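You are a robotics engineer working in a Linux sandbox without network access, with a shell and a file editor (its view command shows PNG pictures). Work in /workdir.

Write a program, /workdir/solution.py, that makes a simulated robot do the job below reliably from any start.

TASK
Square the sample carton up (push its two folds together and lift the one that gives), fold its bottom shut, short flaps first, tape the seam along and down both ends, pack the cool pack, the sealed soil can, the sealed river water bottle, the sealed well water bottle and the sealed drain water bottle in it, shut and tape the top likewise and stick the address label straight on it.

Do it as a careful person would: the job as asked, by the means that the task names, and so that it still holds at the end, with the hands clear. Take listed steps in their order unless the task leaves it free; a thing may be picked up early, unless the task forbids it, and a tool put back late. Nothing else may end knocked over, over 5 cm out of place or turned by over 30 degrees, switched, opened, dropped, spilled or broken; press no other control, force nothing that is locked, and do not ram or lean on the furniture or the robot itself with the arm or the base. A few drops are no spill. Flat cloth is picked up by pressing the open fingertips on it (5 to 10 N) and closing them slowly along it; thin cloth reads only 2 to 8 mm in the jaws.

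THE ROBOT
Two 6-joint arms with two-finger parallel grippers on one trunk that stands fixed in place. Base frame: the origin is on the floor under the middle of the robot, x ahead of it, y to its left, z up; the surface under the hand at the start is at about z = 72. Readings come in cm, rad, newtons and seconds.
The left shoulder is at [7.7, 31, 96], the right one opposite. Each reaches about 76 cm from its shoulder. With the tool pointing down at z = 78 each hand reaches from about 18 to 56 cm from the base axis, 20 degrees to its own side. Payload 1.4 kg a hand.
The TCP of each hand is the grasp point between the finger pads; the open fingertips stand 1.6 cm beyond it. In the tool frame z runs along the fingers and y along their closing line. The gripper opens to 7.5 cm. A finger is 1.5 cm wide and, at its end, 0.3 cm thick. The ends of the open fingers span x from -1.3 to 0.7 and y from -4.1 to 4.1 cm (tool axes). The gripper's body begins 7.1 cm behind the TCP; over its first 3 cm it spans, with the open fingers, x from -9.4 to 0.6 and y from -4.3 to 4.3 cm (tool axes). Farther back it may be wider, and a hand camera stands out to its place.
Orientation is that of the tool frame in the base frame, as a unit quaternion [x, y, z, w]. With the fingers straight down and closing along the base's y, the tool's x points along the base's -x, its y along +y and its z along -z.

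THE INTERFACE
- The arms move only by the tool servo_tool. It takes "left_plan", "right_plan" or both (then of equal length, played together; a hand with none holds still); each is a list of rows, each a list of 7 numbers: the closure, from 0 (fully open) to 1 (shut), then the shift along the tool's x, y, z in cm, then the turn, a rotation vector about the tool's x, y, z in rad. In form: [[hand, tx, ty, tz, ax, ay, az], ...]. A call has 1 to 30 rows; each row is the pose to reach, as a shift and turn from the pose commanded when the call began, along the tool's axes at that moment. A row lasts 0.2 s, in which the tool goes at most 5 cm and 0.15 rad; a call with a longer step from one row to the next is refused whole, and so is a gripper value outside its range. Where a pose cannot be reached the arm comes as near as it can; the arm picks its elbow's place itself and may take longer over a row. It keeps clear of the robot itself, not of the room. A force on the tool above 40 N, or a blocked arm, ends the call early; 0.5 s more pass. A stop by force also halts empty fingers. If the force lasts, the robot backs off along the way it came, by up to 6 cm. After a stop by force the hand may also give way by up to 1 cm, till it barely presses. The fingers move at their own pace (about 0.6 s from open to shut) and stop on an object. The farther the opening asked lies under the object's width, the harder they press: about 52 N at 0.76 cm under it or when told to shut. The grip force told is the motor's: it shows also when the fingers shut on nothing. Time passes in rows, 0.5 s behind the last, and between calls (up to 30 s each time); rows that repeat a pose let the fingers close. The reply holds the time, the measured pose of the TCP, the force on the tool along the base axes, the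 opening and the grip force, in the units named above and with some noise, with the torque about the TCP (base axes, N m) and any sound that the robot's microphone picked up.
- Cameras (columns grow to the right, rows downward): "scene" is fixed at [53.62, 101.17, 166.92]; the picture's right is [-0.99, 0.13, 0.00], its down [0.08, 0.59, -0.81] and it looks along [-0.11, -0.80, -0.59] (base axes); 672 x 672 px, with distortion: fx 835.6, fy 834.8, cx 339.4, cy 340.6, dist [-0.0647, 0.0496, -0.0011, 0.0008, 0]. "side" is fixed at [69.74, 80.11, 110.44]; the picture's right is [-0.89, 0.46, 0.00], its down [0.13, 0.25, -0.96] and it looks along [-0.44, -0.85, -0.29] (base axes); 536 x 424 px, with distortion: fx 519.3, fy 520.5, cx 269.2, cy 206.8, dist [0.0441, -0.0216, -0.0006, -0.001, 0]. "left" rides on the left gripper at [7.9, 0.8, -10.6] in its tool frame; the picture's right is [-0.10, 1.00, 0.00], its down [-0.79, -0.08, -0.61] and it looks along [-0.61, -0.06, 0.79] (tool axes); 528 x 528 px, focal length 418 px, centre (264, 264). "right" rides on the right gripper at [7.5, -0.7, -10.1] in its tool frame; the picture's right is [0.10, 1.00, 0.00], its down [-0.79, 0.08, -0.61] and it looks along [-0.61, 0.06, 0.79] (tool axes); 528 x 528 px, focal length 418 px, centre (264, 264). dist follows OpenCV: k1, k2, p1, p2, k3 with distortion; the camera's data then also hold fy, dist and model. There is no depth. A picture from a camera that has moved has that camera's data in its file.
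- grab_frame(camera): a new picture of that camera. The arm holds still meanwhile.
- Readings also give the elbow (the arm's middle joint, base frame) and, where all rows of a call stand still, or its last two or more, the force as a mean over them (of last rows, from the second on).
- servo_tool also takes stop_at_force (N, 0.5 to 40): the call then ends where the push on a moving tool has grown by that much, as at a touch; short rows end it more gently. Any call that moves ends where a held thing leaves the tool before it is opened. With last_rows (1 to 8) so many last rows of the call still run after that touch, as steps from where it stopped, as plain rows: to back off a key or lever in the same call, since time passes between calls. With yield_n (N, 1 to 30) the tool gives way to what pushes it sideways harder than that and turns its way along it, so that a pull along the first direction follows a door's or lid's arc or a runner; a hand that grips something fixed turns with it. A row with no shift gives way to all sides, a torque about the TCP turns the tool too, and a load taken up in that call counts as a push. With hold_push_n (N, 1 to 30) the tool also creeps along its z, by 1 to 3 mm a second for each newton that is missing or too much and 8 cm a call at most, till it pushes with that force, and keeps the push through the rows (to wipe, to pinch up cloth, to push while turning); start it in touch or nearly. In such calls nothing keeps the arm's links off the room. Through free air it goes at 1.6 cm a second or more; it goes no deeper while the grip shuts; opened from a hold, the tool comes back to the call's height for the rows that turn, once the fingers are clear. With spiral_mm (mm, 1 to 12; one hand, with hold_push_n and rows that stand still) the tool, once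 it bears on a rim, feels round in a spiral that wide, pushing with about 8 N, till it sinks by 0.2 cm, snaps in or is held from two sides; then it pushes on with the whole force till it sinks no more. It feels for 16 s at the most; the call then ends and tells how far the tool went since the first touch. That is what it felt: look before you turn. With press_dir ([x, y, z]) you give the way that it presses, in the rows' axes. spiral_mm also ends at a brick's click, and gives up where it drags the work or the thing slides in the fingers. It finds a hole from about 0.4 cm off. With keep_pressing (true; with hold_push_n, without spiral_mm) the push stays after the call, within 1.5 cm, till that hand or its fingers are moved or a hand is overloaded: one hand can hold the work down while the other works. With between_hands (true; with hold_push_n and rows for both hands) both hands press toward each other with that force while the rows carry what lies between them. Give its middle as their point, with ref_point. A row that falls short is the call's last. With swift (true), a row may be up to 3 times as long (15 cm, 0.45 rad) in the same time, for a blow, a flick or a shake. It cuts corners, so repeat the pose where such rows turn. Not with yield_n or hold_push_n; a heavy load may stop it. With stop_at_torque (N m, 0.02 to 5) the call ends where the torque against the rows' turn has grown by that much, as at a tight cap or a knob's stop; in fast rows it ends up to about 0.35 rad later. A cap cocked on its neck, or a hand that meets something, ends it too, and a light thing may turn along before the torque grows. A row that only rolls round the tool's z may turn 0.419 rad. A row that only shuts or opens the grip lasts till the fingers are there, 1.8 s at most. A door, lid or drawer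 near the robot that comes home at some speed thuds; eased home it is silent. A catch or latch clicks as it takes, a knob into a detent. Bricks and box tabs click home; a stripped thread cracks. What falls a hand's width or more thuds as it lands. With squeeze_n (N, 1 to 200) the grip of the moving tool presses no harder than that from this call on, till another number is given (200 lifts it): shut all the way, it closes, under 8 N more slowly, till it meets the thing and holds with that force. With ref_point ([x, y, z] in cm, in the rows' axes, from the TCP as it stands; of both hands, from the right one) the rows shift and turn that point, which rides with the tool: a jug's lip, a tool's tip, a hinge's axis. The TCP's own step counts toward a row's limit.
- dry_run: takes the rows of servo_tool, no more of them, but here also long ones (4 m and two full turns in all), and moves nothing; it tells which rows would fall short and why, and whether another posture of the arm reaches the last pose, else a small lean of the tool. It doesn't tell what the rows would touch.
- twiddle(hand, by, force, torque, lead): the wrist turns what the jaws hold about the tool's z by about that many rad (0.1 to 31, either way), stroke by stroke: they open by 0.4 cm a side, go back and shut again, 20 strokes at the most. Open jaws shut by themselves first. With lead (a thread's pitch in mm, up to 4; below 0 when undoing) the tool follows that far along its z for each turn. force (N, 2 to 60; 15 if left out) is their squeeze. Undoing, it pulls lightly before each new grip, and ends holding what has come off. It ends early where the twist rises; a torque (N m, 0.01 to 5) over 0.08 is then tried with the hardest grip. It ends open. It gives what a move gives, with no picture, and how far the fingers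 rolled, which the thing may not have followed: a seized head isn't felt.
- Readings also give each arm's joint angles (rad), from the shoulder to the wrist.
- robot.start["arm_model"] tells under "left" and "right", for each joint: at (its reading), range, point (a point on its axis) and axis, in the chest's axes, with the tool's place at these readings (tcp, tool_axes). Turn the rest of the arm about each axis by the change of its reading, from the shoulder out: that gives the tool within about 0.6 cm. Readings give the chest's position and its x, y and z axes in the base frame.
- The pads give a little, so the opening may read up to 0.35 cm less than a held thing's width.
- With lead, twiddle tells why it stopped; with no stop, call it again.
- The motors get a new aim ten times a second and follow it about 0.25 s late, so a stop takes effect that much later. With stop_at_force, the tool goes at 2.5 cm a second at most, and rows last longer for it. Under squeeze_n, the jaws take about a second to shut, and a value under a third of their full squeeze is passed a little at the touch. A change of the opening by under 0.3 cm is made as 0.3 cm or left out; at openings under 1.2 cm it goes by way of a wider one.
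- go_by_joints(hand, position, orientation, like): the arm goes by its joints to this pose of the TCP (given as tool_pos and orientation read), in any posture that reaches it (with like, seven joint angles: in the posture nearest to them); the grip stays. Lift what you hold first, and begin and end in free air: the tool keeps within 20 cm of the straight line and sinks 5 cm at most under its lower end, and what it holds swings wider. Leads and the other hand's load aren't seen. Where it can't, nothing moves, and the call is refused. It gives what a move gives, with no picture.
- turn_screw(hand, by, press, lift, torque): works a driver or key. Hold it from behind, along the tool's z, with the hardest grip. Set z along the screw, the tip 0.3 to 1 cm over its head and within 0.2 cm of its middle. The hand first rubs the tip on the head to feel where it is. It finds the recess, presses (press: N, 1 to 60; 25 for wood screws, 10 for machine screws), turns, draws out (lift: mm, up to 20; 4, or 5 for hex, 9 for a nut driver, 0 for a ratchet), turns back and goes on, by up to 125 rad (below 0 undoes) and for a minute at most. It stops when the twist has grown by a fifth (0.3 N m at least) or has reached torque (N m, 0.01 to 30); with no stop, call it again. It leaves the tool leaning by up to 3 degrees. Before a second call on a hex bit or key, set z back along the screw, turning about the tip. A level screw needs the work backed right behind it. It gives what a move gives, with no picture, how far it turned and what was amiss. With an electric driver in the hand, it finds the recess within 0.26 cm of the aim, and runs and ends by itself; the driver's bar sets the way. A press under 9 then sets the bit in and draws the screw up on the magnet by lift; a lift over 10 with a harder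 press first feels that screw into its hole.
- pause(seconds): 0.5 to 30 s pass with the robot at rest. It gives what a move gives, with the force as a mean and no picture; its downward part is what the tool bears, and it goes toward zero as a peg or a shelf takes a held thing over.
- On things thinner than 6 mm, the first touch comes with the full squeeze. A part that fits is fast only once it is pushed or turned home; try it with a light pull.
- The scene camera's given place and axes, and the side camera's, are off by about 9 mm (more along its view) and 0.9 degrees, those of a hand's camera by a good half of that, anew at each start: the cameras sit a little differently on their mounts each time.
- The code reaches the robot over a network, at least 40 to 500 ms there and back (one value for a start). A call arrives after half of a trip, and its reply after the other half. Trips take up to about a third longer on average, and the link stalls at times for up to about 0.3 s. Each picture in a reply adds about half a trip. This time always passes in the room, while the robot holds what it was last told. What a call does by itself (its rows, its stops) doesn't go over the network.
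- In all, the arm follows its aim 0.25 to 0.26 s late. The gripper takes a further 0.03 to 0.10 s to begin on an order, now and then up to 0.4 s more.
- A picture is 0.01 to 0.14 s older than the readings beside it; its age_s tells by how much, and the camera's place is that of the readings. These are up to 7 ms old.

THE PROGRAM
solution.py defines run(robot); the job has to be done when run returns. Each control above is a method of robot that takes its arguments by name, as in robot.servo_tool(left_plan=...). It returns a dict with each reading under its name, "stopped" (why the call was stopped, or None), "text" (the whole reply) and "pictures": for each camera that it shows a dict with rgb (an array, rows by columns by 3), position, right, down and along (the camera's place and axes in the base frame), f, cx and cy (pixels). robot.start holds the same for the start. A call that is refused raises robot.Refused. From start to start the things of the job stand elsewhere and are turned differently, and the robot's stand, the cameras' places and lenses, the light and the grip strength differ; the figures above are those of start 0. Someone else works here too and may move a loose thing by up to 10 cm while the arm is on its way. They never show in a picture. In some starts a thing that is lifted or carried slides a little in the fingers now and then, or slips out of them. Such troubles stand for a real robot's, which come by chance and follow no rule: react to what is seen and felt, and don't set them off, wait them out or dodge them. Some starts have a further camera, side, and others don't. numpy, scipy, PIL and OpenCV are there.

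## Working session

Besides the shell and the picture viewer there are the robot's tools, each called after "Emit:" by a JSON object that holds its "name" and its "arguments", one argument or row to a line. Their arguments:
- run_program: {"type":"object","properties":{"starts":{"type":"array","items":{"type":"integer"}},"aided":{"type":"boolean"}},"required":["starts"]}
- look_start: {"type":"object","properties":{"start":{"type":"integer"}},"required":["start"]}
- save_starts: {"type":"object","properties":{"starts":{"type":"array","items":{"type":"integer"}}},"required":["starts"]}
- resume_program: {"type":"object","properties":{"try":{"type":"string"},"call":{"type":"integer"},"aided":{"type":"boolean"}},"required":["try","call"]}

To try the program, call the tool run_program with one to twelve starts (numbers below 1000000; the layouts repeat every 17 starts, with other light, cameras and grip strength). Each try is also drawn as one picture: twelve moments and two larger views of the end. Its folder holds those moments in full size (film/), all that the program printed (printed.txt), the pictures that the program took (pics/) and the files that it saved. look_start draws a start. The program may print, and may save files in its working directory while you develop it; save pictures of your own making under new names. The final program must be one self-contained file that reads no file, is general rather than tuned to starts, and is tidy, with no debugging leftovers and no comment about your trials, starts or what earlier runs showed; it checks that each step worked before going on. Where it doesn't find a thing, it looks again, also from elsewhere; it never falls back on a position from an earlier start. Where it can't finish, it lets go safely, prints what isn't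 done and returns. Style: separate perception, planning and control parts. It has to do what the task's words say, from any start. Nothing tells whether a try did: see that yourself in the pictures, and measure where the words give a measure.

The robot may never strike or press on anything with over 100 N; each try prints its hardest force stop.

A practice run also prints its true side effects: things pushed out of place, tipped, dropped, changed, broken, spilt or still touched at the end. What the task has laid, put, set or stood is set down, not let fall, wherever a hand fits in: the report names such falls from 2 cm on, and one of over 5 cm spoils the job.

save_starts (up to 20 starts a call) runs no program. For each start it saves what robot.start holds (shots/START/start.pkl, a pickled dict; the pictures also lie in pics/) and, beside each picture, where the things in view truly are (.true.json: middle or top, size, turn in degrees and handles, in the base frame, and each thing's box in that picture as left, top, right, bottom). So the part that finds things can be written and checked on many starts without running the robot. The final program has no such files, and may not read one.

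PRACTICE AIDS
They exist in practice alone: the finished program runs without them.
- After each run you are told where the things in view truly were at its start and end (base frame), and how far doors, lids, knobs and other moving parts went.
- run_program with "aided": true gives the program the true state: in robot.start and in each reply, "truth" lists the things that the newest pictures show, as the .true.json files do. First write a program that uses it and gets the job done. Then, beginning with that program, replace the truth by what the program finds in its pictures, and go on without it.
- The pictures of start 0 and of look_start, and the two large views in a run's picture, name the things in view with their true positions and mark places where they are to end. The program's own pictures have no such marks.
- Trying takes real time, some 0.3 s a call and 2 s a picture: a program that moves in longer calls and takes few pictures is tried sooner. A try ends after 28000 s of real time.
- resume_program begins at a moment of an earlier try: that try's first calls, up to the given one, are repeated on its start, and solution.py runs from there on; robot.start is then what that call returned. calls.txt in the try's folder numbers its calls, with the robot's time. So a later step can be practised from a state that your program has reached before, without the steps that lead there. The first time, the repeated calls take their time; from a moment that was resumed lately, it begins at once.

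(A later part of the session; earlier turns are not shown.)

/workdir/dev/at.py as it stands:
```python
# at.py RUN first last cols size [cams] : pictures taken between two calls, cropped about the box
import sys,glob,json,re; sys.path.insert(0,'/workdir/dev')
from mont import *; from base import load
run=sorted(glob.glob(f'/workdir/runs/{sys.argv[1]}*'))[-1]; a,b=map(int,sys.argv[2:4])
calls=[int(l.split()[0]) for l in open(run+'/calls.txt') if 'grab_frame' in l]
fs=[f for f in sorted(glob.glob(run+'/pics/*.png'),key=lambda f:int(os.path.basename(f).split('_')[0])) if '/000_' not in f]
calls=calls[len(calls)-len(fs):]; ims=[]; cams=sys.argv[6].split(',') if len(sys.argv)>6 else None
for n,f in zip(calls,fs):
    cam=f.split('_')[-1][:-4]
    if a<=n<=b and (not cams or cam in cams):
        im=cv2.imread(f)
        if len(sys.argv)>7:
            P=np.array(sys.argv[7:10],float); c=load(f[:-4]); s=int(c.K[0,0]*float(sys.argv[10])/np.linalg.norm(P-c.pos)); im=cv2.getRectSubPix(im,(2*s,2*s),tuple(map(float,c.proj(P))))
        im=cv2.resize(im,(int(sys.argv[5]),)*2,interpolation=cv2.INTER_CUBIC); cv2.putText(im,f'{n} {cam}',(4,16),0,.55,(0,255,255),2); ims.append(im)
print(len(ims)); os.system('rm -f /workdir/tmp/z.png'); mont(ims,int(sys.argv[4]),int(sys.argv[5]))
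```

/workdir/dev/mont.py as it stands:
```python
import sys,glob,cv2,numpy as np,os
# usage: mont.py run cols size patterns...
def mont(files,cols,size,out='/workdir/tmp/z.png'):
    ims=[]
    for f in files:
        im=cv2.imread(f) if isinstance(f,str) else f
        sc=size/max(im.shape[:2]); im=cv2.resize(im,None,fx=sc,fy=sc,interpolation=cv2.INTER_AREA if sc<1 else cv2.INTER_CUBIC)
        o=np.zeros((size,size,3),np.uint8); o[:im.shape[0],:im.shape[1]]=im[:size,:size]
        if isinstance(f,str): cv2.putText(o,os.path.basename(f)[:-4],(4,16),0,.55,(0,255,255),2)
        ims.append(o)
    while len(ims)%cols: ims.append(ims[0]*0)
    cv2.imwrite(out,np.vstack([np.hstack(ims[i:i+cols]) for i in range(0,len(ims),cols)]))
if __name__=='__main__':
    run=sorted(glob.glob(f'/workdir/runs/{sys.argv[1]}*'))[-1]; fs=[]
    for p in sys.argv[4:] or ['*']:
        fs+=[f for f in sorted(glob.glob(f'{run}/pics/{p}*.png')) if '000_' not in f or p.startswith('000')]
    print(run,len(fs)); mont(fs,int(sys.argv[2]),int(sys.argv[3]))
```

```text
truly, at the start (base frame, cm): sample carton middle [40.2, -4.4, 72.2], turned -128.0 degrees; cool pack middle [51.7, 11.2, 73.2], turned -14.0 degrees; sample carton inside top [36.7, -1.7, 80.3], turned -128.0 degrees; sealed soil can middle [66.8, 9.0, 73.6], turned 129.0 degrees; sealed river water bottle middle [61.5, 3.1, 75.8], turned -127.0 degrees; sealed well water bottle middle [69.4, 21.5, 75.8], turned 56.0 degrees; sealed drain water bottle middle [60.2, 20.8, 75.8], turned -73.0 degrees; address label middle [67.0, -9.7, 79.5], turned -141.0 degrees; sample carton back wall middle [30.3, -17.0, 73.1], turned to 178.0 degrees (shut 90.0, open 0.0); sample carton back bottom flap middle [23.1, -11.4, 73.1], turned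 to 0.0 degrees (shut 90.0, open 0.0); sample carton back top flap middle [37.5, -22.7, 73.1], turned to 0.0 degrees (shut 90.0, open 0.0); sample carton front bottom flap middle [33.0, 1.2, 72.2], turned to 0.0 degrees (shut 90.0, open 0.0); sample carton left wall middle [42.3, -1.7, 72.8], turned to 2.0 degrees (shut 90.0, open 0.0); sample carton left bottom flap middle [35.4, 3.7, 72.8], turned to 0.0 degrees (shut 90.0, open 0.0); sample carton front top flap middle [47.4, -10.1, 72.2], turned to 0.0 degrees (shut 90.0, open 0.0); sample carton left top flap middle [49.2, -7.1, 72.8], turned to 0.0 degrees (shut 90.0, open 0.0)
truly, at the end (base frame, cm): sample carton middle [50.4, -9.1, 77.2], turned -59.0 degrees; cool pack middle [43.9, -13.1, 73.9], turned -57.0 degrees; sample carton inside top [43.4, -13.3, 72.8], turned -59.0 degrees; sealed soil can middle [43.6, -13.3, 76.7], turned -162.0 degrees; sealed river water bottle middle [38.4, -5.1, 76.5], turned 177.0 degrees; sealed well water bottle middle [48.3, -21.3, 76.5], turned 59.0 degrees; sealed drain water bottle middle [38.3, -16.3, 76.1], turned 97.0 degrees; address label middle [45.9, -10.7, 82.5], turned -148.0 degrees; carton leaflet middle [46.8, -56.1, 85.3], turned -133.0 degrees; red tape gun middle [14.8, -47.8, 74.9], turned -28.0 degrees; sample carton right top flap middle [47.3, -19.8, 81.9], turned to 90.0 degrees (shut 90.0, open 0.0)
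truly, parts that move: sample carton back wall turns from 90 (shut) to 0 (open) degrees: 178 at the start, 62 to 178 on the way, 90.2 at the end; sample carton back bottom flap turns from 90 (shut) to 0 (open) degrees: 0 at the start, -6.2 to 90.3 on the way, 90 at the end; sample carton back top flap turns from 90 (shut) to 0 (open) degrees: 0 at the start, 0 to 90.3 on the way, 89.8 at the end; sample carton front bottom flap turns from 90 (shut) to 0 (open) degrees: 0 at the start, -3.1 to 90.3 on the way, 90 at the end; sample carton left wall turns from 90 (shut) to 0 (open) degrees: 2 at the start, 2 to 118 on the way, 89.8 at the end; sample carton left bottom flap turns from 90 (shut) to 0 (open) degrees: 0 at the start, 0 to 134.5 on the way, 89.7 at the end; sample carton front top flap turns from 90 (shut) to 0 (open) degrees: 0 at the start, -11 to 90.3 on the way, 90.3 at the end; sample carton left top flap turns from 90 (shut) to 0 (open) degrees: 0 at the start, -1.4 to 110.2 on the way, 90 at the end
Trying again: stopped in row 5 (left hand): the held thing left the tool; the commanded pose is now the measured one
Trying again: stopped in row 7 (right hand): the held thing left the tool; the commanded pose is now the measured one
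Trying again: stopped in row 7 (right hand): the held thing left the tool; the commanded pose is now the measured one
Trying again: stopped in row 6 (right hand): the held thing left the tool; the commanded pose is now the measured one
The carton is packed, taped and labelled.

start 168: the program ran to its end; ended at 1732 s after 743 calls; force stops 0; side effects: none; picture: runs/153_start168/film.png
truly, at the start (base frame, cm): sample carton middle [38.5, -16.1, 72.2], turned -67.0 degrees; cool pack middle [34.3, 7.4, 73.2], turned 65.0 degrees; sample carton inside top [34.4, -17.8, 80.3], turned -67.0 degrees; sealed soil can middle [42.1, 24.2, 73.6], turned -70.0 degrees; sealed river water bottle middle [46.1, 14.8, 75.8], turned -150.0 degrees; sealed well water bottle middle [63.7, -3.8, 75.8], turned 99.0 degrees; sealed drain water bottle middle [34.1, 22.6, 75.8], turned 4.0 degrees; address label middle [58.9, 14.7, 79.5], turned -91.0 degrees; sample carton left bottom flap middle [29.1, -16.3, 72.8], turned to 0.0 degrees (shut 90.0, open 0.0); sample carton left wall middle [37.1, -12.8, 72.8], turned to 2.0 degrees (shut 90.0, open 0.0); sample carton front bottom flap middle [30.1, -19.7, 72.2], turned to 0.0 degrees (shut 90.0, open 0.0); sample carton left top flap middle [45.2, -9.4, 72.8], turned to 0.0 degrees (shut 90.0, open 0.0); sample carton front top flap middle [46.9, -12.4, 72.2], turned to 0.0 degrees (shut 90.0, open 0.0); sample carton back bottom flap middle [36.5, -34.4, 73.1], turned to 0.0 degrees (shut 90.0, open 0.0); sample carton back wall middle [44.9, -30.7, 73.1], turned to 178.0 degrees (shut 90.0, open 0.0); sample carton right bottom flap middle [38.2, -37.4, 72.5], turned to -0.0 degrees (shut 90.0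, open 0.0)
truly, at the end (base frame, cm): sample carton middle [50.6, -12.7, 77.2], turned -62.0 degrees; cool pack middle [44.0, -15.8, 73.9], turned 119.0 degrees; sample carton inside top [43.3, -16.5, 72.8], turned -62.0 degrees; sealed soil can middle [44.1, -16.6, 76.7], turned 168.0 degrees; sealed river water bottle middle [39.2, -8.2, 76.5], turned 25.0 degrees; sealed well water bottle middle [47.9, -24.8, 76.5], turned -28.0 degrees; sealed drain water bottle middle [38.7, -18.9, 76.1], turned 33.0 degrees; address label middle [45.6, -14.3, 82.6], turned -154.0 degrees; red tape gun middle [47.3, -58.8, 74.9], turned 18.0 degrees; sample carton right top flap middle [46.9, -23.2, 81.9], turned to 89.9 degrees (shut 90.0, open 0.0); sample carton right wall middle [48.8, -26.8, 77.2], turned to 89.7 degrees (shut 90.0, open 0.0)
truly, parts that move: sample carton left bottom flap turns from 90 (shut) to 0 (open) degrees: 0 at the start, -0.5 to 154 on the way, 89.7 at the end; sample carton left wall turns from 90 (shut) to 0 (open) degrees: 2 at the start, 2 to 111.9 on the way, 89.7 at the end; sample carton front bottom flap turns from 90 (shut) to 0 (open) degrees: 0 at the start, -5.1 to 90.3 on the way, 90 at the end; sample carton left top flap turns from 90 (shut) to 0 (open) degrees: 0 at the start, -0.9 to 108.8 on the way, 89.9 at the end; sample carton front top flap turns from 90 (shut) to 0 (open) degrees: 0 at the start, -11.7 to 90.3 on the way, 90.2 at the end; sample carton back bottom flap turns from 90 (shut) to 0 (open) degrees: 0 at the start, -5.4 to 90.3 on the way, 90 at the end; sample carton back wall turns from 90 (shut) to 0 (open) degrees: 178 at the start, 68.1 to 178 on the way, 90.3 at the end; sample carton right bottom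 flap turns from 90 (shut) to 0 (open) degrees: -0 at the start, -2.3 to 116.6 on the way, 89.7 at the end
Setback while trying to tape the bottom: stopped in row 4 (right hand): the held thing left the tool; the commanded pose is now the measured one
Setback while trying to turn the box over: the carton is not where it was
The carton is packed, taped and labelled.

start 169: the program ran to its end; ended at 1892 s after 811 calls; force stops 0; side effects: none; picture: runs/153_start169/film.png
truly, at the start (base frame, cm): sample carton middle [32.5, -26.8, 72.2], turned -164.0 degrees; cool pack middle [40.4, -4.4, 73.2], turned -159.0 degrees; sample carton inside top [31.3, -22.5, 80.3], turned -164.0 degrees; sealed soil can middle [58.6, 8.6, 73.6], turned -2.0 degrees; sealed river water bottle middle [53.4, -2.9, 75.8], turned -11.0 degrees; sealed well water bottle middle [48.3, 11.4, 75.8], turned 51.0 degrees; sealed drain water bottle middle [65.2, 0.4, 75.8], turned 105.0 degrees; address label middle [58.2, -15.4, 79.5], turned -120.0 degrees; sample carton left bottom flap middle [33.6, -17.4, 72.8], turned to 0.0 degrees (shut 90.0, open 0.0); sample carton front bottom flap middle [30.1, -18.0, 72.2], turned to 0.0 degrees (shut 90.0, open 0.0); sample carton left wall middle [35.9, -25.8, 72.8], turned to 2.0 degrees (shut 90.0, open 0.0); sample carton back bottom flap middle [14.7, -22.3, 73.1], turned to 0.0 degrees (shut 90.0, open 0.0); sample carton back wall middle [17.1, -31.1, 73.1], turned to 178.0 degrees (shut 90.0, open 0.0); sample carton right bottom flap middle [11.4, -23.6, 72.5], turned to -0.0 degrees (shut 90.0, open 0.0); sample carton left top flap middle [38.3, -34.3, 72.8], turned to 0.0 degrees (shut 90.0, open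 0.0); sample carton front top flap middle [35.0, -35.6, 72.2], turned to 0.0 degrees (shut 90.0, open 0.0)
truly, at the end (base frame, cm): sample carton middle [45.4, -15.2, 77.2], turned -58.0 degrees; cool pack middle [39.1, -19.0, 73.9], turned -56.0 degrees; sample carton inside top [38.4, -19.5, 72.8], turned -58.0 degrees; sealed soil can middle [38.9, -19.2, 76.7], turned 141.0 degrees; sealed river water bottle middle [33.5, -11.4, 76.5], turned -31.0 degrees; sealed well water bottle middle [43.6, -27.5, 76.5], turned 51.0 degrees; sealed drain water bottle middle [34.0, -22.2, 76.1], turned 167.0 degrees; address label middle [40.8, -17.0, 82.5], turned -148.0 degrees; carton leaflet middle [31.6, -71.2, 85.3], turned -135.0 degrees; sample carton right top flap middle [42.4, -26.0, 81.9], turned to 90.0 degrees (shut 90.0, open 0.0); sample carton right wall middle [44.6, -29.5, 77.2], turned to 89.8 degrees (shut 90.0, open 0.0); sample carton back top flap middle [34.9, -21.7, 82.3], turned to 89.8 degrees (shut 90.0, open 0.0); sample carton back wall middle [31.5, -23.8, 77.2], turned to 90.2 degrees (shut 90.0, open 0.0); sample carton front top flap middle [41.9, -17.3, 82.3], turned to 90.2 degrees (shut 90.0, open 0.0)
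truly, parts that move: sample carton left bottom flap turns from 90 (shut) to 0 (open) degrees: 0 at the start, -0.3 to 113 on the way, 89.7 at the end; sample carton front bottom flap turns from 90 (shut) to 0 (open) degrees: 0 at the start, -6.2 to 90.3 on the way, 90 at the end; sample carton left wall turns from 90 (shut) to 0 (open) degrees: 2 at the start, 2 to 115.3 on the way, 89.8 at the end; sample carton back bottom flap turns from 90 (shut) to 0 (open) degrees: 0 at the start, -2.2 to 90.3 on the way, 90 at the end; sample carton back wall turns from 90 (shut) to 0 (open) degrees: 178 at the start, 64.7 to 178 on the way, 90.2 at the end; sample carton right bottom flap turns from 90 (shut) to 0 (open) degrees: -0 at the start, -0.6 to 117.9 on the way, 89.7 at the end; sample carton left top flap turns from 90 (shut) to 0 (open) degrees: 0 at the start, 0 to 106.7 on the way, 90 at the end; sample carton front top flap turns from 90 (shut) to 0 (open) degrees: 0 at the start, -35.5 to 90.3 on the way, 90.2 at the end
Trying again: stopped in row 5 (right hand): the held thing left the tool; the commanded pose is now the measured one
Trying again: the drain water bottle is not in the fingers
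Setback while trying to tape the top: the tape does not take
The carton is packed, taped and labelled.

start 170: the program ran to its end; ended at 1314 s after 500 calls; force stops 0; side effects: none; picture: runs/153_start170/film.png
truly, at the start (base frame, cm): sample carton middle [33.1, -17.5, 72.2], turned -135.0 degrees; cool pack middle [42.3, 8.6, 73.2], turned 6.0 degrees; sample carton inside top [29.9, -14.4, 80.3], turned -135.0 degrees; sealed soil can middle [56.1, 17.0, 73.6], turned 168.0 degrees; sealed river water bottle middle [47.8, 19.6, 75.8], turned -160.0 degrees; sealed well water bottle middle [51.8, 4.6, 75.8], turned -162.0 degrees; sealed drain water bottle middle [63.6, 8.0, 75.8], turned 31.0 degrees; address label middle [61.7, -6.6, 79.5], turned -135.0 degrees; sample carton left wall middle [35.6, -15.1, 72.8], turned to 2.0 degrees (shut 90.0, open 0.0); sample carton left top flap middle [41.8, -21.2, 72.8], turned to 0.0 degrees (shut 90.0, open 0.0); sample carton front top flap middle [39.5, -24.0, 72.2], turned to 0.0 degrees (shut 90.0, open 0.0); sample carton left bottom flap middle [29.4, -8.9, 72.8], turned to 0.0 degrees (shut 90.0, open 0.0); sample carton front bottom flap middle [26.6, -11.1, 72.2], turned to 0.0 degrees (shut 90.0, open 0.0); sample carton back wall middle [21.8, -28.8, 73.1], turned to 178.0 degrees (shut 90.0, open 0.0); sample carton back top flap middle [28.2, -35.3, 73.1], turned to 0.0 degrees (shut 90.0, open 0.0); sample carton back bottom flap middle [15.3, -22.4, 73.1], turned to 0.0 degrees (shut 90.0, open 0.0)
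truly, at the end (base frame, cm): sample carton middle [37.8, -12.3, 89.1], turned 101.0 degrees; cool pack middle [60.5, -38.1, 73.2], turned -80.0 degrees; sample carton inside top [37.3, -12.4, 79.8], turned 101.0 degrees; sealed soil can middle [56.1, 17.0, 73.6], turned 168.0 degrees; sealed river water bottle middle [47.8, 19.6, 75.8], turned -160.0 degrees; sealed well water bottle middle [65.9, -26.3, 73.9], turned -70.0 degrees; sealed drain water bottle middle [63.6, 8.0, 75.8], turned 31.0 degrees; address label middle [61.7, -6.6, 79.5], turned -135.0 degrees; carton leaflet middle [31.6, -64.1, 85.3], turned -135.0 degrees; sample carton left wall middle [43.5, -22.9, 81.7], turned to 88.8 degrees (shut 90.0, open 0.0); sample carton left top flap middle [51.3, -21.4, 85.4], turned to -0.6 degrees (shut 90.0, open 0.0)
truly, parts that move: sample carton left wall turns from 90 (shut) to 0 (open) degrees: 2 at the start, 2 to 121.9 on the way, 88.8 at the end; sample carton left top flap turns from 90 (shut) to 0 (open) degrees: 0 at the start, -0.8 to 0 on the way, -0.6 at the end; sample carton front top flap turns from 90 (shut) to 0 (open) degrees: 0 at the start, -1.1 to 2.7 on the way, 1.6 at the end; sample carton left bottom flap turns from 90 (shut) to 0 (open) degrees: 0 at the start, 0 to 136.8 on the way, 89.9 at the end; sample carton front bottom flap turns from 90 (shut) to 0 (open) degrees: 0 at the start, -5.1 to 90.3 on the way, 90.1 at the end; sample carton back wall turns from 90 (shut) to 0 (open) degrees: 178 at the start, 58.1 to 178 on the way, 91.2 at the end; sample carton back top flap turns from 90 (shut) to 0 (open) degrees: 0 at the start, 0 to 1.8 on the way, 0.9 at the end; sample carton back bottom flap turns from 90 (shut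) to 0 (open) degrees: 0 at the start, -2.6 to 90.3 on the way, 90.1 at the end
Trying again: stopped in row 7 (left hand): the held thing left the tool; the commanded pose is now the measured one
Setback while trying to turn the box over: the carton is not to be seen as expected
Setback while trying to turn the box over: the flap is not in the fingers
Setback while trying to turn the box over: the carton is not to be seen as expected
Setback while trying to turn the box over: the carton is not to be seen as expected
Setback while trying to turn the box over: the carton is not to be seen as expected
Setback while trying to turn the box over: the carton is not to be seen as expected
Not done: turn the box over; pack the samples; fold the short top flaps; fold the long top flaps; tape the top; take the label; stick the label on; put the tape gun back

start 171: the program ran to its end; ended at 2099 s after 807 calls; force stops 0; side effects: none; picture: runs/153_start171/film.png
truly, at the start (base frame, cm): sample carton middle [25.0, -15.9, 72.2], turned -125.0 degrees; cool pack middle [39.7, 9.2, 73.2], turned 52.0 degrees; sample carton inside top [21.4, -13.4, 80.3], turned -125.0 degrees; sealed soil can middle [53.3, 19.9, 73.6], turned -119.0 degrees; sealed river water bottle middle [32.0, 12.6, 75.8], turned 25.0 degrees; sealed well water bottle middle [35.2, -3.2, 75.8], turned 62.0 degrees; sealed drain water bottle middle [46.5, -6.7, 75.8], turned 28.0 degrees; address label middle [50.0, 6.5, 79.5], turned -146.0 degrees; sample carton left wall middle [27.0, -13.0, 72.8], turned to 2.0 degrees (shut 90.0, open 0.0); sample carton left top flap middle [34.2, -18.0, 72.8], turned to 0.0 degrees (shut 90.0, open 0.0); sample carton front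 top flap middle [32.6, -21.1, 72.2], turned to 0.0 degrees (shut 90.0, open 0.0); sample carton left bottom flap middle [19.8, -8.1, 72.8], turned to 0.0 degrees (shut 90.0, open 0.0); sample carton front bottom flap middle [17.5, -10.7, 72.2], turned to 0.0 degrees (shut 90.0, open 0.0); sample carton back wall middle [15.9, -29.1, 73.1], turned to 178.0 degrees (shut 90.0, open 0.0); sample carton back top flap middle [23.5, -34.3, 73.1], turned to 0.0 degrees (shut 90.0, open 0.0); sample carton back bottom flap middle [8.4, -23.9, 73.1], turned to 0.0 degrees (shut 90.0, open 0.0)
truly, at the end (base frame, cm): sample carton middle [48.2, -8.9, 77.2], turned -65.0 degrees; cool pack middle [41.1, -12.4, 73.9], turned 116.0 degrees; sample carton inside top [40.8, -12.4, 72.8], turned -65.0 degrees; sealed soil can middle [41.2, -12.8, 76.7], turned 17.0 degrees; sealed river water bottle middle [37.3, -4.4, 76.5], turned 178.0 degrees; sealed well water bottle middle [44.1, -21.2, 76.5], turned -50.0 degrees; sealed drain water bottle middle [36.4, -14.8, 76.1], turned -130.0 degrees; address label middle [44.1, -10.5, 82.5], turned -154.0 degrees; carton leaflet middle [28.6, -58.8, 85.3], turned -135.0 degrees; sample carton right top flap middle [44.0, -19.3, 81.9], turned to 89.8 degrees (shut 90.0, open 0.0)
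truly, parts that move: sample carton left wall turns from 90 (shut) to 0 (open) degrees: 2 at the start, 2 to 93.2 on the way, 89.7 at the end; sample carton left top flap turns from 90 (shut) to 0 (open) degrees: 0 at the start, 0 to 107.6 on the way, 89.8 at the end; sample carton front top flap turns from 90 (shut) to 0 (open) degrees: 0 at the start, -31.2 to 90.1 on the way, 90.1 at the end; sample carton left bottom flap turns from 90 (shut) to 0 (open) degrees: 0 at the start, 0 to 114.3 on the way, 89.7 at the end; sample carton front bottom flap turns from 90 (shut) to 0 (open) degrees: 0 at the start, -6.3 to 90.3 on the way, 90 at the end; sample carton back wall turns from 90 (shut) to 0 (open) degrees: 178 at the start, 86.8 to 178 on the way, 90.3 at the end; sample carton back top flap turns from 90 (shut) to 0 (open) degrees: 0 at the start, -1 to 90.3 on the way, 89.5 at the end; sample carton back bottom flap turns from 90 (shut) to 0 (open) degrees: 0 at the start, -1.7 to 90.3 on the way, 90 at the end
Trying again: stopped in row 7 (right hand): the held thing left the tool; the commanded pose is now the measured one
The carton is packed, taped and labelled.

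start 172: the program ran to its end; ended at 1932 s after 839 calls; force stops 0; side effects: none; picture: runs/153_start172/film.png
truly, at the start (base frame, cm): sample carton middle [33.2, -16.5, 72.2], turned -104.0 degrees; cool pack middle [47.6, 2.4, 73.2], turned 16.0 degrees; sample carton inside top [28.9, -15.4, 80.3], turned -104.0 degrees; sealed soil can middle [67.9, 14.2, 73.6], turned -102.0 degrees; sealed river water bottle middle [54.5, -6.1, 75.8], turned -73.0 degrees; sealed well water bottle middle [54.8, 12.8, 75.8], turned 154.0 degrees; sealed drain water bottle middle [60.1, -13.7, 75.8], turned -106.0 degrees; address label middle [67.8, -4.5, 79.5], turned -141.0 degrees; sample carton back wall middle [29.3, -32.0, 73.1], turned to 178.0 degrees (shut 90.0, open 0.0); sample carton left wall middle [34.1, -13.1, 72.8], turned to 2.0 degrees (shut 90.0, open 0.0); sample carton back top flap middle [38.1, -34.2, 73.1], turned to 0.0 degrees (shut 90.0, open 0.0); sample carton back bottom flap middle [20.4, -29.7, 73.1], turned to 0.0 degrees (shut 90.0, open 0.0); sample carton front top flap middle [42.1, -18.7, 72.2], turned to 0.0 degrees (shut 90.0, open 0.0); sample carton front bottom flap middle [24.4, -14.2, 72.2], turned to 0.0 degrees (shut 90.0, open 0.0); sample carton left top flap middle [42.6, -15.2, 72.8], turned to 0.0 degrees (shut 90.0, open 0.0); sample carton left bottom flap middle [25.6, -10.9, 72.8], turned to 0.0 degrees (shut 90.0, open 0.0)
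truly, at the end (base frame, cm): sample carton middle [47.0, -11.4, 77.2], turned -58.0 degrees; cool pack middle [40.1, -14.2, 73.9], turned 124.0 degrees; sample carton inside top [40.1, -15.8, 72.8], turned -58.0 degrees; sealed soil can middle [40.3, -14.7, 76.7], turned 108.0 degrees; sealed river water bottle middle [35.5, -7.5, 76.5], turned -71.0 degrees; sealed well water bottle middle [45.0, -23.4, 76.5], turned 112.0 degrees; sealed drain water bottle middle [35.3, -17.9, 76.1], turned 119.0 degrees; address label middle [43.0, -13.7, 82.5], turned -147.0 degrees; carton leaflet middle [37.5, -64.5, 85.3], turned -134.0 degrees; sample carton right top flap middle [44.2, -22.3, 81.9], turned to 89.9 degrees (shut 90.0, open 0.0); red tape gun middle [11.7, -50.9, 74.9], turned -27.0 degrees; sample carton back top flap middle [36.7, -18.1, 82.3], turned to 89.8 degrees (shut 90.0, open 0.0); sample carton right wall middle [46.4, -25.7, 77.2], turned to 89.9 degrees (shut 90.0, open 0.0)
truly, parts that move: sample carton back wall turns from 90 (shut) to 0 (open) degrees: 178 at the start, 65.2 to 178 on the way, 90.1 at the end; sample carton left wall turns from 90 (shut) to 0 (open) degrees: 2 at the start, 2 to 114.8 on the way, 89.9 at the end; sample carton back top flap turns from 90 (shut) to 0 (open) degrees: 0 at the start, -1.6 to 90.3 on the way, 89.8 at the end; sample carton back bottom flap turns from 90 (shut) to 0 (open) degrees: 0 at the start, -5.6 to 90.3 on the way, 90 at the end; sample carton front top flap turns from 90 (shut) to 0 (open) degrees: 0 at the start, -33.1 to 90.3 on the way, 90.2 at the end; sample carton front bottom flap turns from 90 (shut) to 0 (open) degrees: 0 at the start, -3.8 to 90.3 on the way, 90 at the end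; sample carton left top flap turns from 90 (shut) to 0 (open) degrees: 0 at the start, 0 to 105.8 on the way, 89.9 at the end; sample carton left bottom flap turns from 90 (shut) to 0 (open) degrees: 0 at the start, 0 to 126.8 on the way, 89.7 at the end
Trying again: stopped in row 6 (right hand): the held thing left the tool; the commanded pose is now the measured one
Trying again: stopped in row 5 (left hand): the held thing left the tool; the commanded pose is now the measured one
Trying again: stopped in row 1 (left hand): the held thing left the tool; the commanded pose is now the measured one
The carton is packed, taped and labelled.

start 173: the program ran to its end; ended at 1916 s after 798 calls; force stops 0; side effects: none; picture: runs/153_start173/film.png
truly, at the start (base frame, cm): sample carton middle [24.7, -11.0, 72.2], turned -143.0 degrees; cool pack middle [38.9, 5.0, 73.2], turned 77.0 degrees; sample carton inside top [22.0, -7.4, 80.3], turned -143.0 degrees; sealed soil can middle [51.6, 17.6, 73.6], turned -55.0 degrees; sealed river water bottle middle [50.0, -3.5, 75.8], turned 24.0 degrees; sealed well water bottle middle [56.8, 5.3, 75.8], turned -70.0 degrees; sealed drain water bottle middle [64.6, 8.0, 75.8], turned -101.0 degrees; address label middle [56.8, -11.4, 79.5], turned -133.0 degrees; sample carton left top flap middle [32.7, -15.9, 72.8], turned to 0.0 degrees (shut 90.0, open 0.0); sample carton front top flap middle [30.1, -18.3, 72.2], turned to 0.0 degrees (shut 90.0, open 0.0); sample carton left wall middle [27.5, -8.9, 72.8], turned to 2.0 degrees (shut 90.0, open 0.0); sample carton left bottom flap middle [22.2, -1.9, 72.8], turned to 0.0 degrees (shut 90.0, open 0.0); sample carton back top flap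 middle [17.3, -27.9, 73.1], turned to 0.0 degrees (shut 90.0, open 0.0); sample carton front bottom flap middle [19.2, -3.7, 72.2], turned to 0.0 degrees (shut 90.0, open 0.0); sample carton back wall middle [11.8, -20.6, 73.1], turned to 178.0 degrees (shut 90.0, open 0.0); label feeder middle [58.7, -13.2, 75.7], turned -133.0 degrees
truly, at the end (base frame, cm): sample carton middle [45.8, -9.8, 77.2], turned -55.0 degrees; cool pack middle [40.0, -14.3, 73.9], turned -53.0 degrees; sample carton inside top [39.1, -14.5, 72.8], turned -55.0 degrees; sealed soil can middle [39.1, -13.8, 76.7], turned -171.0 degrees; sealed river water bottle middle [33.8, -7.2, 76.5], turned 68.0 degrees; sealed well water bottle middle [44.3, -22.3, 76.5], turned -87.0 degrees; sealed drain water bottle middle [34.4, -18.2, 76.1], turned 73.0 degrees; address label middle [41.6, -11.9, 82.5], turned -144.0 degrees; carton leaflet middle [28.0, -60.6, 85.3], turned -135.0 degrees; sample carton right top flap middle [43.4, -20.7, 81.9], turned to 90.0 degrees (shut 90.0, open 0.0); sample carton right wall middle [45.8, -24.1, 77.2], turned to 89.8 degrees (shut 90.0, open 0.0); sample carton back top flap middle [35.7, -16.8, 82.3], turned to 89.7 degrees (shut 90.0, open 0.0)
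truly, parts that move: sample carton left top flap turns from 90 (shut) to 0 (open) degrees: 0 at the start, -0.7 to 108 on the way, 90 at the end; sample carton front top flap turns from 90 (shut) to 0 (open) degrees: 0 at the start, -33.4 to 90.3 on the way, 90.3 at the end; sample carton left wall turns from 90 (shut) to 0 (open) degrees: 2 at the start, 2 to 119.2 on the way, 89.8 at the end; sample carton left bottom flap turns from 90 (shut) to 0 (open) degrees: 0 at the start, 0 to 129.6 on the way, 89.7 at the end; sample carton back top flap turns from 90 (shut) to 0 (open) degrees: 0 at the start, -0.9 to 90.3 on the way, 89.7 at the end; sample carton front bottom flap turns from 90 (shut) to 0 (open) degrees: 0 at the start, -4.8 to 90.3 on the way, 90 at the end; sample carton back wall turns from 90 (shut) to 0 (open) degrees: 178 at the start, 60.8 to 178 on the way, 90.2 at the end; sample carton back bottom flap turns from 90 (shut) to 0 (open) degrees: 0 at the start, -1.5 to 90.3 on the way, 90 at the end
Setback while trying to fold the long bottom flaps: a long flap jams against the short ones
The carton is packed, taped and labelled.

start 174: the program ran to its end; ended at 2014 s after 874 calls; force stops 0; side effects: none; picture: runs/153_start174/film.png
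truly, at the start (base frame, cm): sample carton middle [32.4, -5.6, 72.2], turned -122.0 degrees; cool pack middle [50.1, 14.2, 73.2], turned -134.0 degrees; sample carton inside top [28.6, -3.3, 80.3], turned -122.0 degrees; sealed soil can middle [57.4, -2.0, 73.6], turned 33.0 degrees; sealed river water bottle middle [61.7, -16.3, 75.8], turned -38.0 degrees; sealed well water bottle middle [52.5, 6.5, 75.8], turned -76.0 degrees; sealed drain water bottle middle [45.9, 20.4, 75.8], turned -93.0 degrees; address label middle [69.2, -2.7, 79.5], turned -128.0 degrees; sample carton back wall middle [23.9, -19.2, 73.1], turned to 178.0 degrees (shut 90.0, open 0.0); sample carton back top flap middle [31.6, -24.0, 73.1], turned to 0.0 degrees (shut 90.0, open 0.0); sample carton left wall middle [34.2, -2.7, 72.8], turned to 2.0 degrees (shut 90.0, open 0.0); sample carton front top flap middle [40.1, -10.5, 72.2], turned to 0.0 degrees (shut 90.0, open 0.0); sample carton back bottom flap middle [16.1, -14.3, 73.1], turned to 0.0 degrees (shut 90.0, open 0.0); sample carton left top flap middle [41.6, -7.3, 72.8], turned to 0.0 degrees (shut 90.0, open 0.0); sample carton left bottom flap middle [26.8, 2.0, 72.8], turned to 0.0 degrees (shut 90.0, open 0.0); sample carton front bottom flap middle [24.6, -0.8, 72.2], turned to 0.0 degrees (shut 90.0, open 0.0)
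truly, at the end (base frame, cm): sample carton middle [48.1, -11.9, 77.2], turned -58.0 degrees; cool pack middle [41.3, -14.9, 73.9], turned 123.0 degrees; sample carton inside top [41.2, -16.3, 72.8], turned -58.0 degrees; sealed soil can middle [41.4, -16.0, 76.7], turned -103.0 degrees; sealed river water bottle middle [36.1, -8.2, 76.5], turned -131.0 degrees; sealed well water bottle middle [46.1, -24.1, 76.5], turned 28.0 degrees; sealed drain water bottle middle [36.4, -19.3, 76.1], turned -60.0 degrees; address label middle [43.8, -13.7, 82.5], turned -146.0 degrees; carton leaflet middle [31.1, -64.2, 85.3], turned -134.0 degrees; sample carton right top flap middle [45.3, -22.7, 81.9], turned to 89.9 degrees (shut 90.0, open 0.0); sample carton back top flap middle [37.7, -18.5, 82.3], turned to 89.8 degrees (shut 90.0, open 0.0); sample carton right wall middle [47.5, -26.1, 77.2], turned to 89.8 degrees (shut 90.0, open 0.0)
truly, parts that move: sample carton back wall turns from 90 (shut) to 0 (open) degrees: 178 at the start, 84.7 to 178 on the way, 90.2 at the end; sample carton back top flap turns from 90 (shut) to 0 (open) degrees: 0 at the start, -0.5 to 90.3 on the way, 89.8 at the end; sample carton left wall turns from 90 (shut) to 0 (open) degrees: 2 at the start, 2 to 95.3 on the way, 89.8 at the end; sample carton front top flap turns from 90 (shut) to 0 (open) degrees: 0 at the start, -28.5 to 90.3 on the way, 90.2 at the end; sample carton back bottom flap turns from 90 (shut) to 0 (open) degrees: 0 at the start, -5.7 to 90.3 on the way, 90 at the end; sample carton left top flap turns from 90 (shut) to 0 (open) degrees: 0 at the start, -1.3 to 106.9 on the way, 89.9 at the end; sample carton left bottom flap turns from 90 (shut) to 0 (open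) degrees: 0 at the start, 0 to 103.4 on the way, 89.7 at the end; sample carton front bottom flap turns from 90 (shut) to 0 (open) degrees: 0 at the start, -9.5 to 90.3 on the way, 90 at the end
Setback while trying to tape the bottom: the tape has torn
Trying again: stopped in row 3 (left hand): the held thing left the tool; the commanded pose is now the measured one
Trying again: stopped in row 6 (right hand): the held thing left the tool; the commanded pose is now the measured one
Trying again: the river water bottle is not in the fingers
The carton is packed, taped and labelled.

start 175: the program ran to its end; ended at 1979 s after 793 calls; force stops 0; side effects: none; picture: runs/153_start175/film.png
truly, at the start (base frame, cm): sample carton middle [28.4, -18.5, 72.2], turned -131.0 degrees; cool pack middle [40.5, 4.5, 73.2], turned 42.0 degrees; sample carton inside top [25.0, -15.6, 80.3], turned -131.0 degrees; sealed soil can middle [43.3, 16.9, 73.6], turned -41.0 degrees; sealed river water bottle middle [43.6, -6.6, 75.8], turned -33.0 degrees; sealed well water bottle middle [51.0, 10.0, 75.8], turned 111.0 degrees; sealed drain water bottle middle [49.2, 23.2, 75.8], turned 48.0 degrees; address label middle [61.1, -0.7, 79.5], turned -171.0 degrees; sample carton left top flap middle [37.3, -21.6, 72.8], turned to 0.0 degrees (shut 90.0, open 0.0); sample carton left wall middle [30.7, -15.9, 72.8], turned to 2.0 degrees (shut 90.0, open 0.0); sample carton front top flap middle [35.2, -24.5, 72.2], turned to 0.0 degrees (shut 90.0, open 0.0); sample carton left bottom flap middle [24.1, -10.1, 72.8], turned to 0.0 degrees (shut 90.0, open 0.0); sample carton front bottom flap middle [21.5, -12.5, 72.2], turned to 0.0 degrees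 (shut 90.0, open 0.0); sample carton back top flap middle [24.7, -36.6, 73.1], turned to 0.0 degrees (shut 90.0, open 0.0); sample carton back wall middle [17.9, -30.6, 73.1], turned to 178.0 degrees (shut 90.0, open 0.0); sample carton back bottom flap middle [11.0, -24.6, 73.1], turned to 0.0 degrees (shut 90.0, open 0.0)
truly, at the end (base frame, cm): sample carton middle [44.7, -9.6, 77.2], turned -57.0 degrees; cool pack middle [38.6, -14.0, 73.9], turned -57.0 degrees; sealed soil can middle [37.9, -13.3, 76.7], turned 21.0 degrees; sealed river water bottle middle [33.0, -5.8, 76.5], turned 148.0 degrees; sealed well water bottle middle [42.5, -21.8, 76.5], turned 90.0 degrees; sealed drain water bottle middle [33.3, -16.6, 76.1], turned -87.0 degrees; address label middle [40.8, -12.2, 82.5], turned -148.0 degrees; carton leaflet middle [28.9, -60.5, 85.3], turned -134.0 degrees; sample carton right top flap middle [42.0, -20.5, 81.9], turned to 90.0 degrees (shut 90.0, open 0.0); sample carton right wall middle [44.2, -23.9, 77.2], turned to 89.8 degrees (shut 90.0, open 0.0)
truly, parts that move: sample carton left top flap turns from 90 (shut) to 0 (open) degrees: 0 at the start, -0.1 to 108.6 on the way, 90 at the end; sample carton left wall turns from 90 (shut) to 0 (open) degrees: 2 at the start, 2 to 118.4 on the way, 89.8 at the end; sample carton front top flap turns from 90 (shut) to 0 (open) degrees: 0 at the start, -37.9 to 90.3 on the way, 90.3 at the end; sample carton left bottom flap turns from 90 (shut) to 0 (open) degrees: 0 at the start, 0 to 130.3 on the way, 89.7 at the end; sample carton front bottom flap turns from 90 (shut) to 0 (open) degrees: 0 at the start, -4 to 90.3 on the way, 90 at the end; sample carton back top flap turns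 from 90 (shut) to 0 (open) degrees: 0 at the start, 0 to 90.3 on the way, 89.9 at the end; sample carton back wall turns from 90 (shut) to 0 (open) degrees: 178 at the start, 61.6 to 178 on the way, 90.2 at the end; sample carton back bottom flap turns from 90 (shut) to 0 (open) degrees: 0 at the start, -2 to 90.3 on the way, 90 at the end
Trying again: the cool pack is not where it was
The carton is packed, taped and labelled.
```

```bash
cd /workdir; ls runs/153_start159 runs/153_start159/pics | head -60; cat runs/153_start159/printed.txt; tail -8 runs/153_start159/calls.txt; echo; sed -n 36,50p runs/152_start159/calls.txt; echo; tail -150 runs/153_start170/calls.txt | awk '{printf "%s %s %s; ", $1,$2,substr($4,1,5)}'
```

```text
runs/153_start159:
calls.txt
film
film.png
pics
printed.txt
solution.py

runs/153_start159/pics:
000_left.json
000_left.png
000_right.json
000_right.png
000_scene.json
000_scene.png
000_side.json
000_side.png
003_left.json
003_left.png
006_right.json
006_right.png
008_left.json
008_left.png
011_right.json
011_right.png
013_left.json
013_left.png
016_right.json
016_right.png
017_scene.json
017_scene.png
023_left.json
023_left.png
025_left.json
025_left.png
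028_left.json
028_left.png
030_left.json
030_left.png
033_left.json
033_left.png
035_left.json
035_left.png
041_right.json
041_right.png
043_right.json
043_right.png
046_right.json
046_right.png
049_right.json
049_right.png
051_right.json
051_right.png
054_right.json
054_right.png
057_scene.json
057_scene.png
36 88.9 s servo_tool
37 89.1 s grab_frame
38 93.1 s servo_tool
39 93.3 s grab_frame
40 96.5 s servo_tool
41 96.7 s grab_frame
42 101.7 s servo_tool
43 101.9 s grab_frame

36 88.4 s servo_tool
37 88.6 s grab_frame
38 92.7 s servo_tool
39 92.9 s grab_frame
40 96.0 s servo_tool
41 96.2 s grab_frame
42 101.2 s servo_tool
43 101.4 s grab_frame
44 110.7 s grab_frame
45 114.7 s servo_tool
46 114.9 s grab_frame
47 125.0 s servo_tool
48 125.2 s grab_frame
49 125.6 s grab_frame
50 127.9 s servo_tool

351 929.1 servo; 352 930.8 servo; 353 932.5 servo; 354 934.3 servo; 355 941.2 servo; 356 942.4 servo; 357 945.2 servo; 358 948.7 servo; 359 950.4 servo; 360 953.1 servo; 361 956.0 servo; 362 958.8 servo; 363 961.5 servo; 364 964.2 servo; 365 966.9 servo; 366 969.8 servo; 367 972.5 servo; 368 975.3 servo; 369 977.4 servo; 370 979.2 servo; 371 980.7 servo; 372 982.2 servo; 373 984.5 servo; 374 986.8 servo; 375 988.2 servo; 376 989.9 servo; 377 991.5 servo; 378 993.1 servo; 379 995.0 servo; 380 997.0 servo; 381 998.9 servo; 382 1000.8 servo; 383 1003.7 servo; 384 1009.6 servo; 385 1015.0 servo; 386 1017.6 servo; 387 1024.8 servo; 388 1031.9 servo; 389 1034.2 servo; 390 1037.1 servo; 391 1040.8 servo; 392 1042.6 servo; 393 1044.8 servo; 394 1051.7 servo; 395 1053.7 servo; 396 1054.2 grab_; 397 1061.3 servo; 398 1063.0 servo; 399 1063.4 grab_; 400 1064.4 grab_; 401 1070.7 servo; 402 1076.0 servo; 403 1076.5 grab_; 404 1077.0 grab_; 405 1077.6 grab_; 406 1079.7 servo; 407 1082.0 servo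; 408 1084.8 servo; 409 1089.4 servo; 410 1093.3 servo; 411 1095.6 servo; 412 1098.3 servo; 413 1100.6 servo; 414 1100.9 grab_; 415 1104.9 servo; 416 1105.3 grab_; 417 1109.0 servo; 418 1109.4 grab_; 419 1113.9 servo; 420 1114.3 grab_; 421 1117.5 servo; 422 1118.0 grab_; 423 1120.0 servo; 424 1121.5 servo; 425 1123.1 servo; 426 1127.6 servo; 427 1134.5 servo; 428 1136.6 servo; 429 1137.0 grab_; 430 1144.0 servo; 431 1144.4 grab_; 432 1145.3 grab_; 433 1149.4 servo; 434 1149.8 grab_; 435 1150.5 grab_; 436 1157.8 servo; 437 1159.9 servo; 438 1161.2 servo; 439 1163.0 servo; 440 1164.5 servo; 441 1168.9 servo; 442 1169.3 grab_; 443 1173.4 servo; 444 1173.9 grab_; 445 1179.1 servo; 446 1179.5 grab_; 447 1183.4 servo; 448 1183.8 grab_; 449 1187.2 servo; 450 1187.6 grab_; 451 1189.8 servo; 452 1191.4 servo; 453 1193.0 servo; 454 1197.5 servo; 455 1202.3 servo; 456 1202.7 grab_; 457 1207.6 servo; 458 1208.0 grab_; 459 1213.8 servo; 460 1214.2 grab_; 461 1218.5 servo; 462 1219.0 grab_; 463 1222.7 servo; 464 1223.1 grab_; 465 1225.4 servo; 466 1226.9 servo; 467 1228.5 servo; 468 1233.4 servo; 469 1236.5 servo; 470 1236.9 grab_; 471 1242.5 servo; 472 1242.9 grab_; 473 1249.1 servo; 474 1249.5 grab_; 475 1253.3 servo; 476 1253.7 grab_; 477 1256.6 servo; 478 1257.1 grab_; 479 1259.5 servo; 480 1261.1 servo; 481 1262.6 servo; 482 1267.3 servo; 483 1271.4 servo; 484 1271.8 grab_; 485 1277.9 servo; 486 1278.3 grab_; 487 1283.9 servo; 488 1284.3 grab_; 489 1288.7 servo; 490 1289.1 grab_; 491 1295.4 servo; 492 1295.8 grab_; 493 1298.1 servo; 494 1299.6 servo; 495 1301.1 servo; 496 1305.7 servo; 497 1309.1 servo; 498 1310.4 servo; 499 1312.0 servo; 500 1313.5 servo; 
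```

View /workdir/runs/153_start170/film.png

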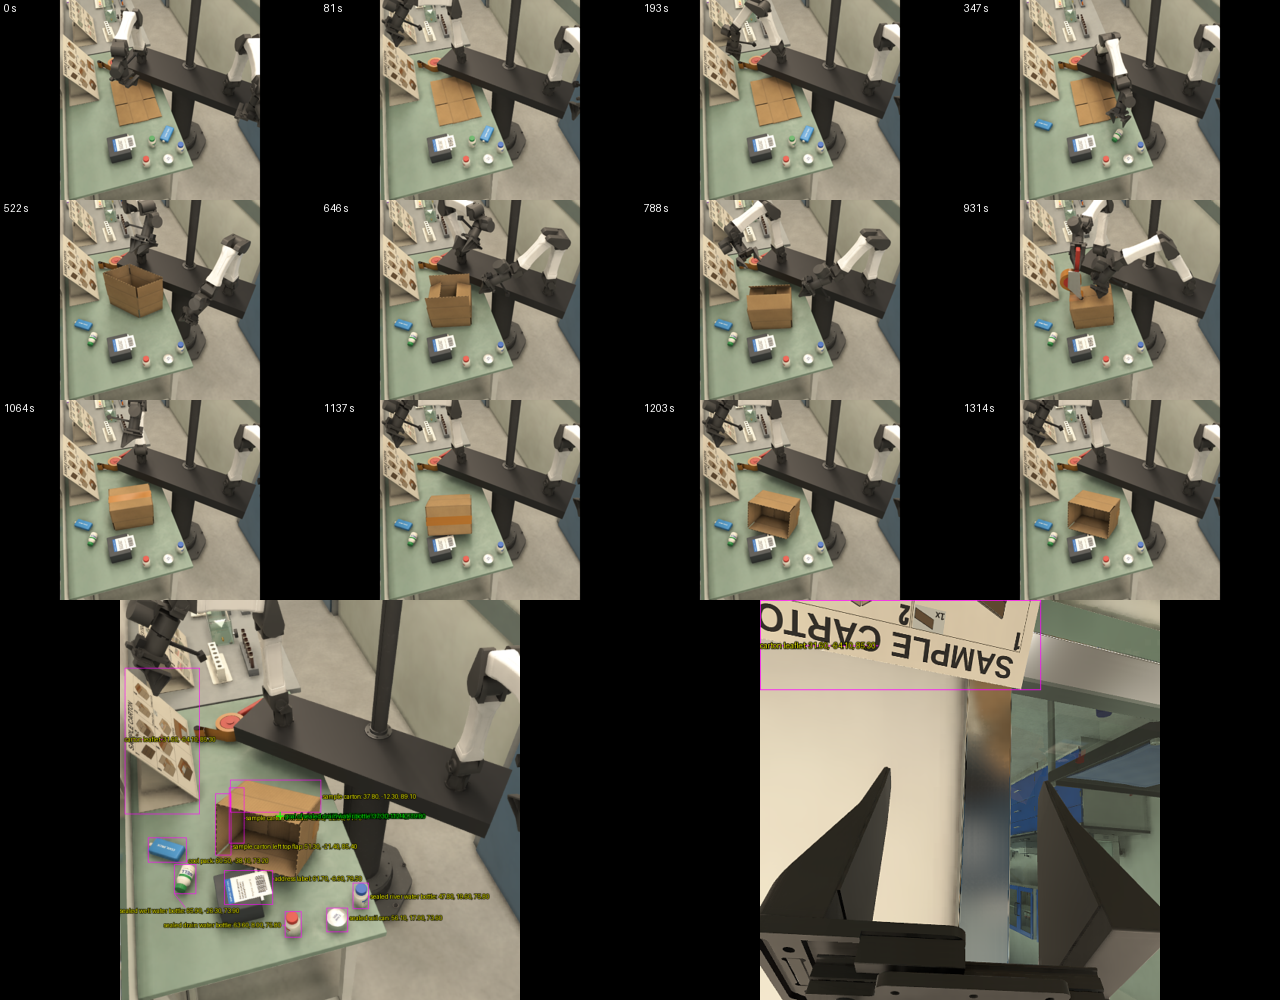

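```bash
cd /workdir; free -g | head -2; cat /sys/fs/cgroup/memory.max /sys/fs/cgroup/memory.peak /sys/fs/cgroup/memory.events 2>/dev/null; dmesg 2>/dev/null | tail -3; dev/show survey raise_by_flap find_carton locate; python3 dev/at.py 153_start170 395 446 6 260
```

```text
               total        used        free      shared  buff/cache   available
Mem:               3           0           3           0           0           3
# j_worker.py
    def survey(self):
        """Calibrate arms and cameras, and map the table."""
        world, pictures = self.world, []
        for views in zip(OVERVIEWS[LEFT], OVERVIEWS[RIGHT]):
            for hand, view in zip(HANDS, views):
                self.hands.follow(hand, [self.hands.joints(hand), self.overview(hand, *view)], FULL_GAP)
                pictures.append(self.eyes.take(hand))
        pictures.append(self.eyes.take('scene'))
        singles = [Survey([picture], (40, 0), 65) for picture in pictures]
        for bottle in world.bottles:
            bottle.place = consensus(bottle, singles)
        world.carton.place = Survey(pictures, (35, -5), 65).search(world.carton, np.arange(-195, -14, 6))[0]
        landmarks = [thing for thing in (world.carton, *world.bottles) if thing.place is not None]
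        sightings = self.sight_all(landmarks, pictures)
        calibrate(self.eyes, pictures, sightings)
        self.map_table(pictures)
        spots = np.vstack([world.carton.place.world(cuboid(FLAT_ENDS, (-FLAT_SIDE, FLAT_SIDE), (2,)))]
                          + [bottle.place.at(0, 0, 8.5) for bottle in world.bottles if bottle.place is not None])
        for hand in HANDS:
            self.park(OTHER[hand])
            for posture in calibration_views(self.arms[hand], self.eyes.mount(hand), spots, world.solids(),
                                             self.hands.spheres(OTHER[hand]), 6):
                self.travel(hand, posture)
                pictures.append(self.eyes.take(hand))
                sightings += self.sight_all(landmarks, pictures[-1:])
        self.park(RIGHT)
        pictures.append(self.eyes.take('scene'))
        calibrate(self.eyes, pictures, sightings + self.sight_all(landmarks, pictures[-1:]))
        for hand in HANDS:
            self.hands.adopt(hand)
        for hand in (RIGHT, LEFT, None):
            doubtful = self.map_table(pictures)
            if not doubtful:
                return
            for thing in doubtful if hand else ():
                picture = self.look_at(hand, self.outline_points(thing), (30, 45), (thing,), pictures)
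                pictures += [picture] if picture else []
                self.park(hand)
        raise Setback(f'the {doubtful[0].name} is not to be seen')
# j_worker.py
    def locate(self, guesses, pictures, spread):
        """Fit the box to pictures; the tape on the gun, which has the colour of card, is left out."""
        for picture in pictures:
            picture.hide(gun_spheres([self.world.gun.place])[0], GUN_SPHERES[:, 3] + 2, {CARD})
        return locate_box(guesses, pictures, spread)
# j_worker.py
    def find_carton(self):
        """Find the carton after a setback: it may be as it was last seen, as it was to be, or in between."""
        world = self.world
        guesses = [Box(state.place, 4, lying=True) if state is world.flat else state
                   for state in (world.carton, self.last_seen)]
        world.carton, *others = guesses + [box.at(shear=40) for box in guesses if box.shear < 10]
        if not world.carton.lying and max(box.angles[FAR_SIDE] for box in guesses) > 60:
            others += world.carton.sprung()
        box = self.find_box(15 if world.carton.on_flaps else 2, 3 if world.carton.lying else 15, or_else=others)
        if box.lying and box.shear < 9:
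            world.carton = self.last_seen = world.flat
            world.flat.place = box.place
            self.find(world.flat)
# l_erect.py
    def raise_by_flap(self, hand, standing, dip, skew, roll):
        """Lift the lying carton by its uppermost flap, carry it to its place and set it down on end."""
        hands, lying = self.hands, self.world.carton
        fork = fork_flap(lying, dip, skew, roll)
        self.approach(**{hand: fork[0]})
        self.confirm_box(hand)
        hands.move(1.2, **{hand: fork[1:]})
        hands.grip(hand, 0)
        if hands.gap(hand) < 0.12:
            raise Setback('the flap is not in the fingers')
        self.world.carton = standing
        hands.move(1.5, 5, **{hand: carry_tube(lying, standing, skew, roll)})
        hands.grip(hand, 2.0)
        upright = raised_flap(lying_like(standing), 88, 72, skew, roll).opened(3.5)
        hands.move(1.0, **{hand: [upright, upright.raised(FORK_DEPTH + 3)]})
19
```

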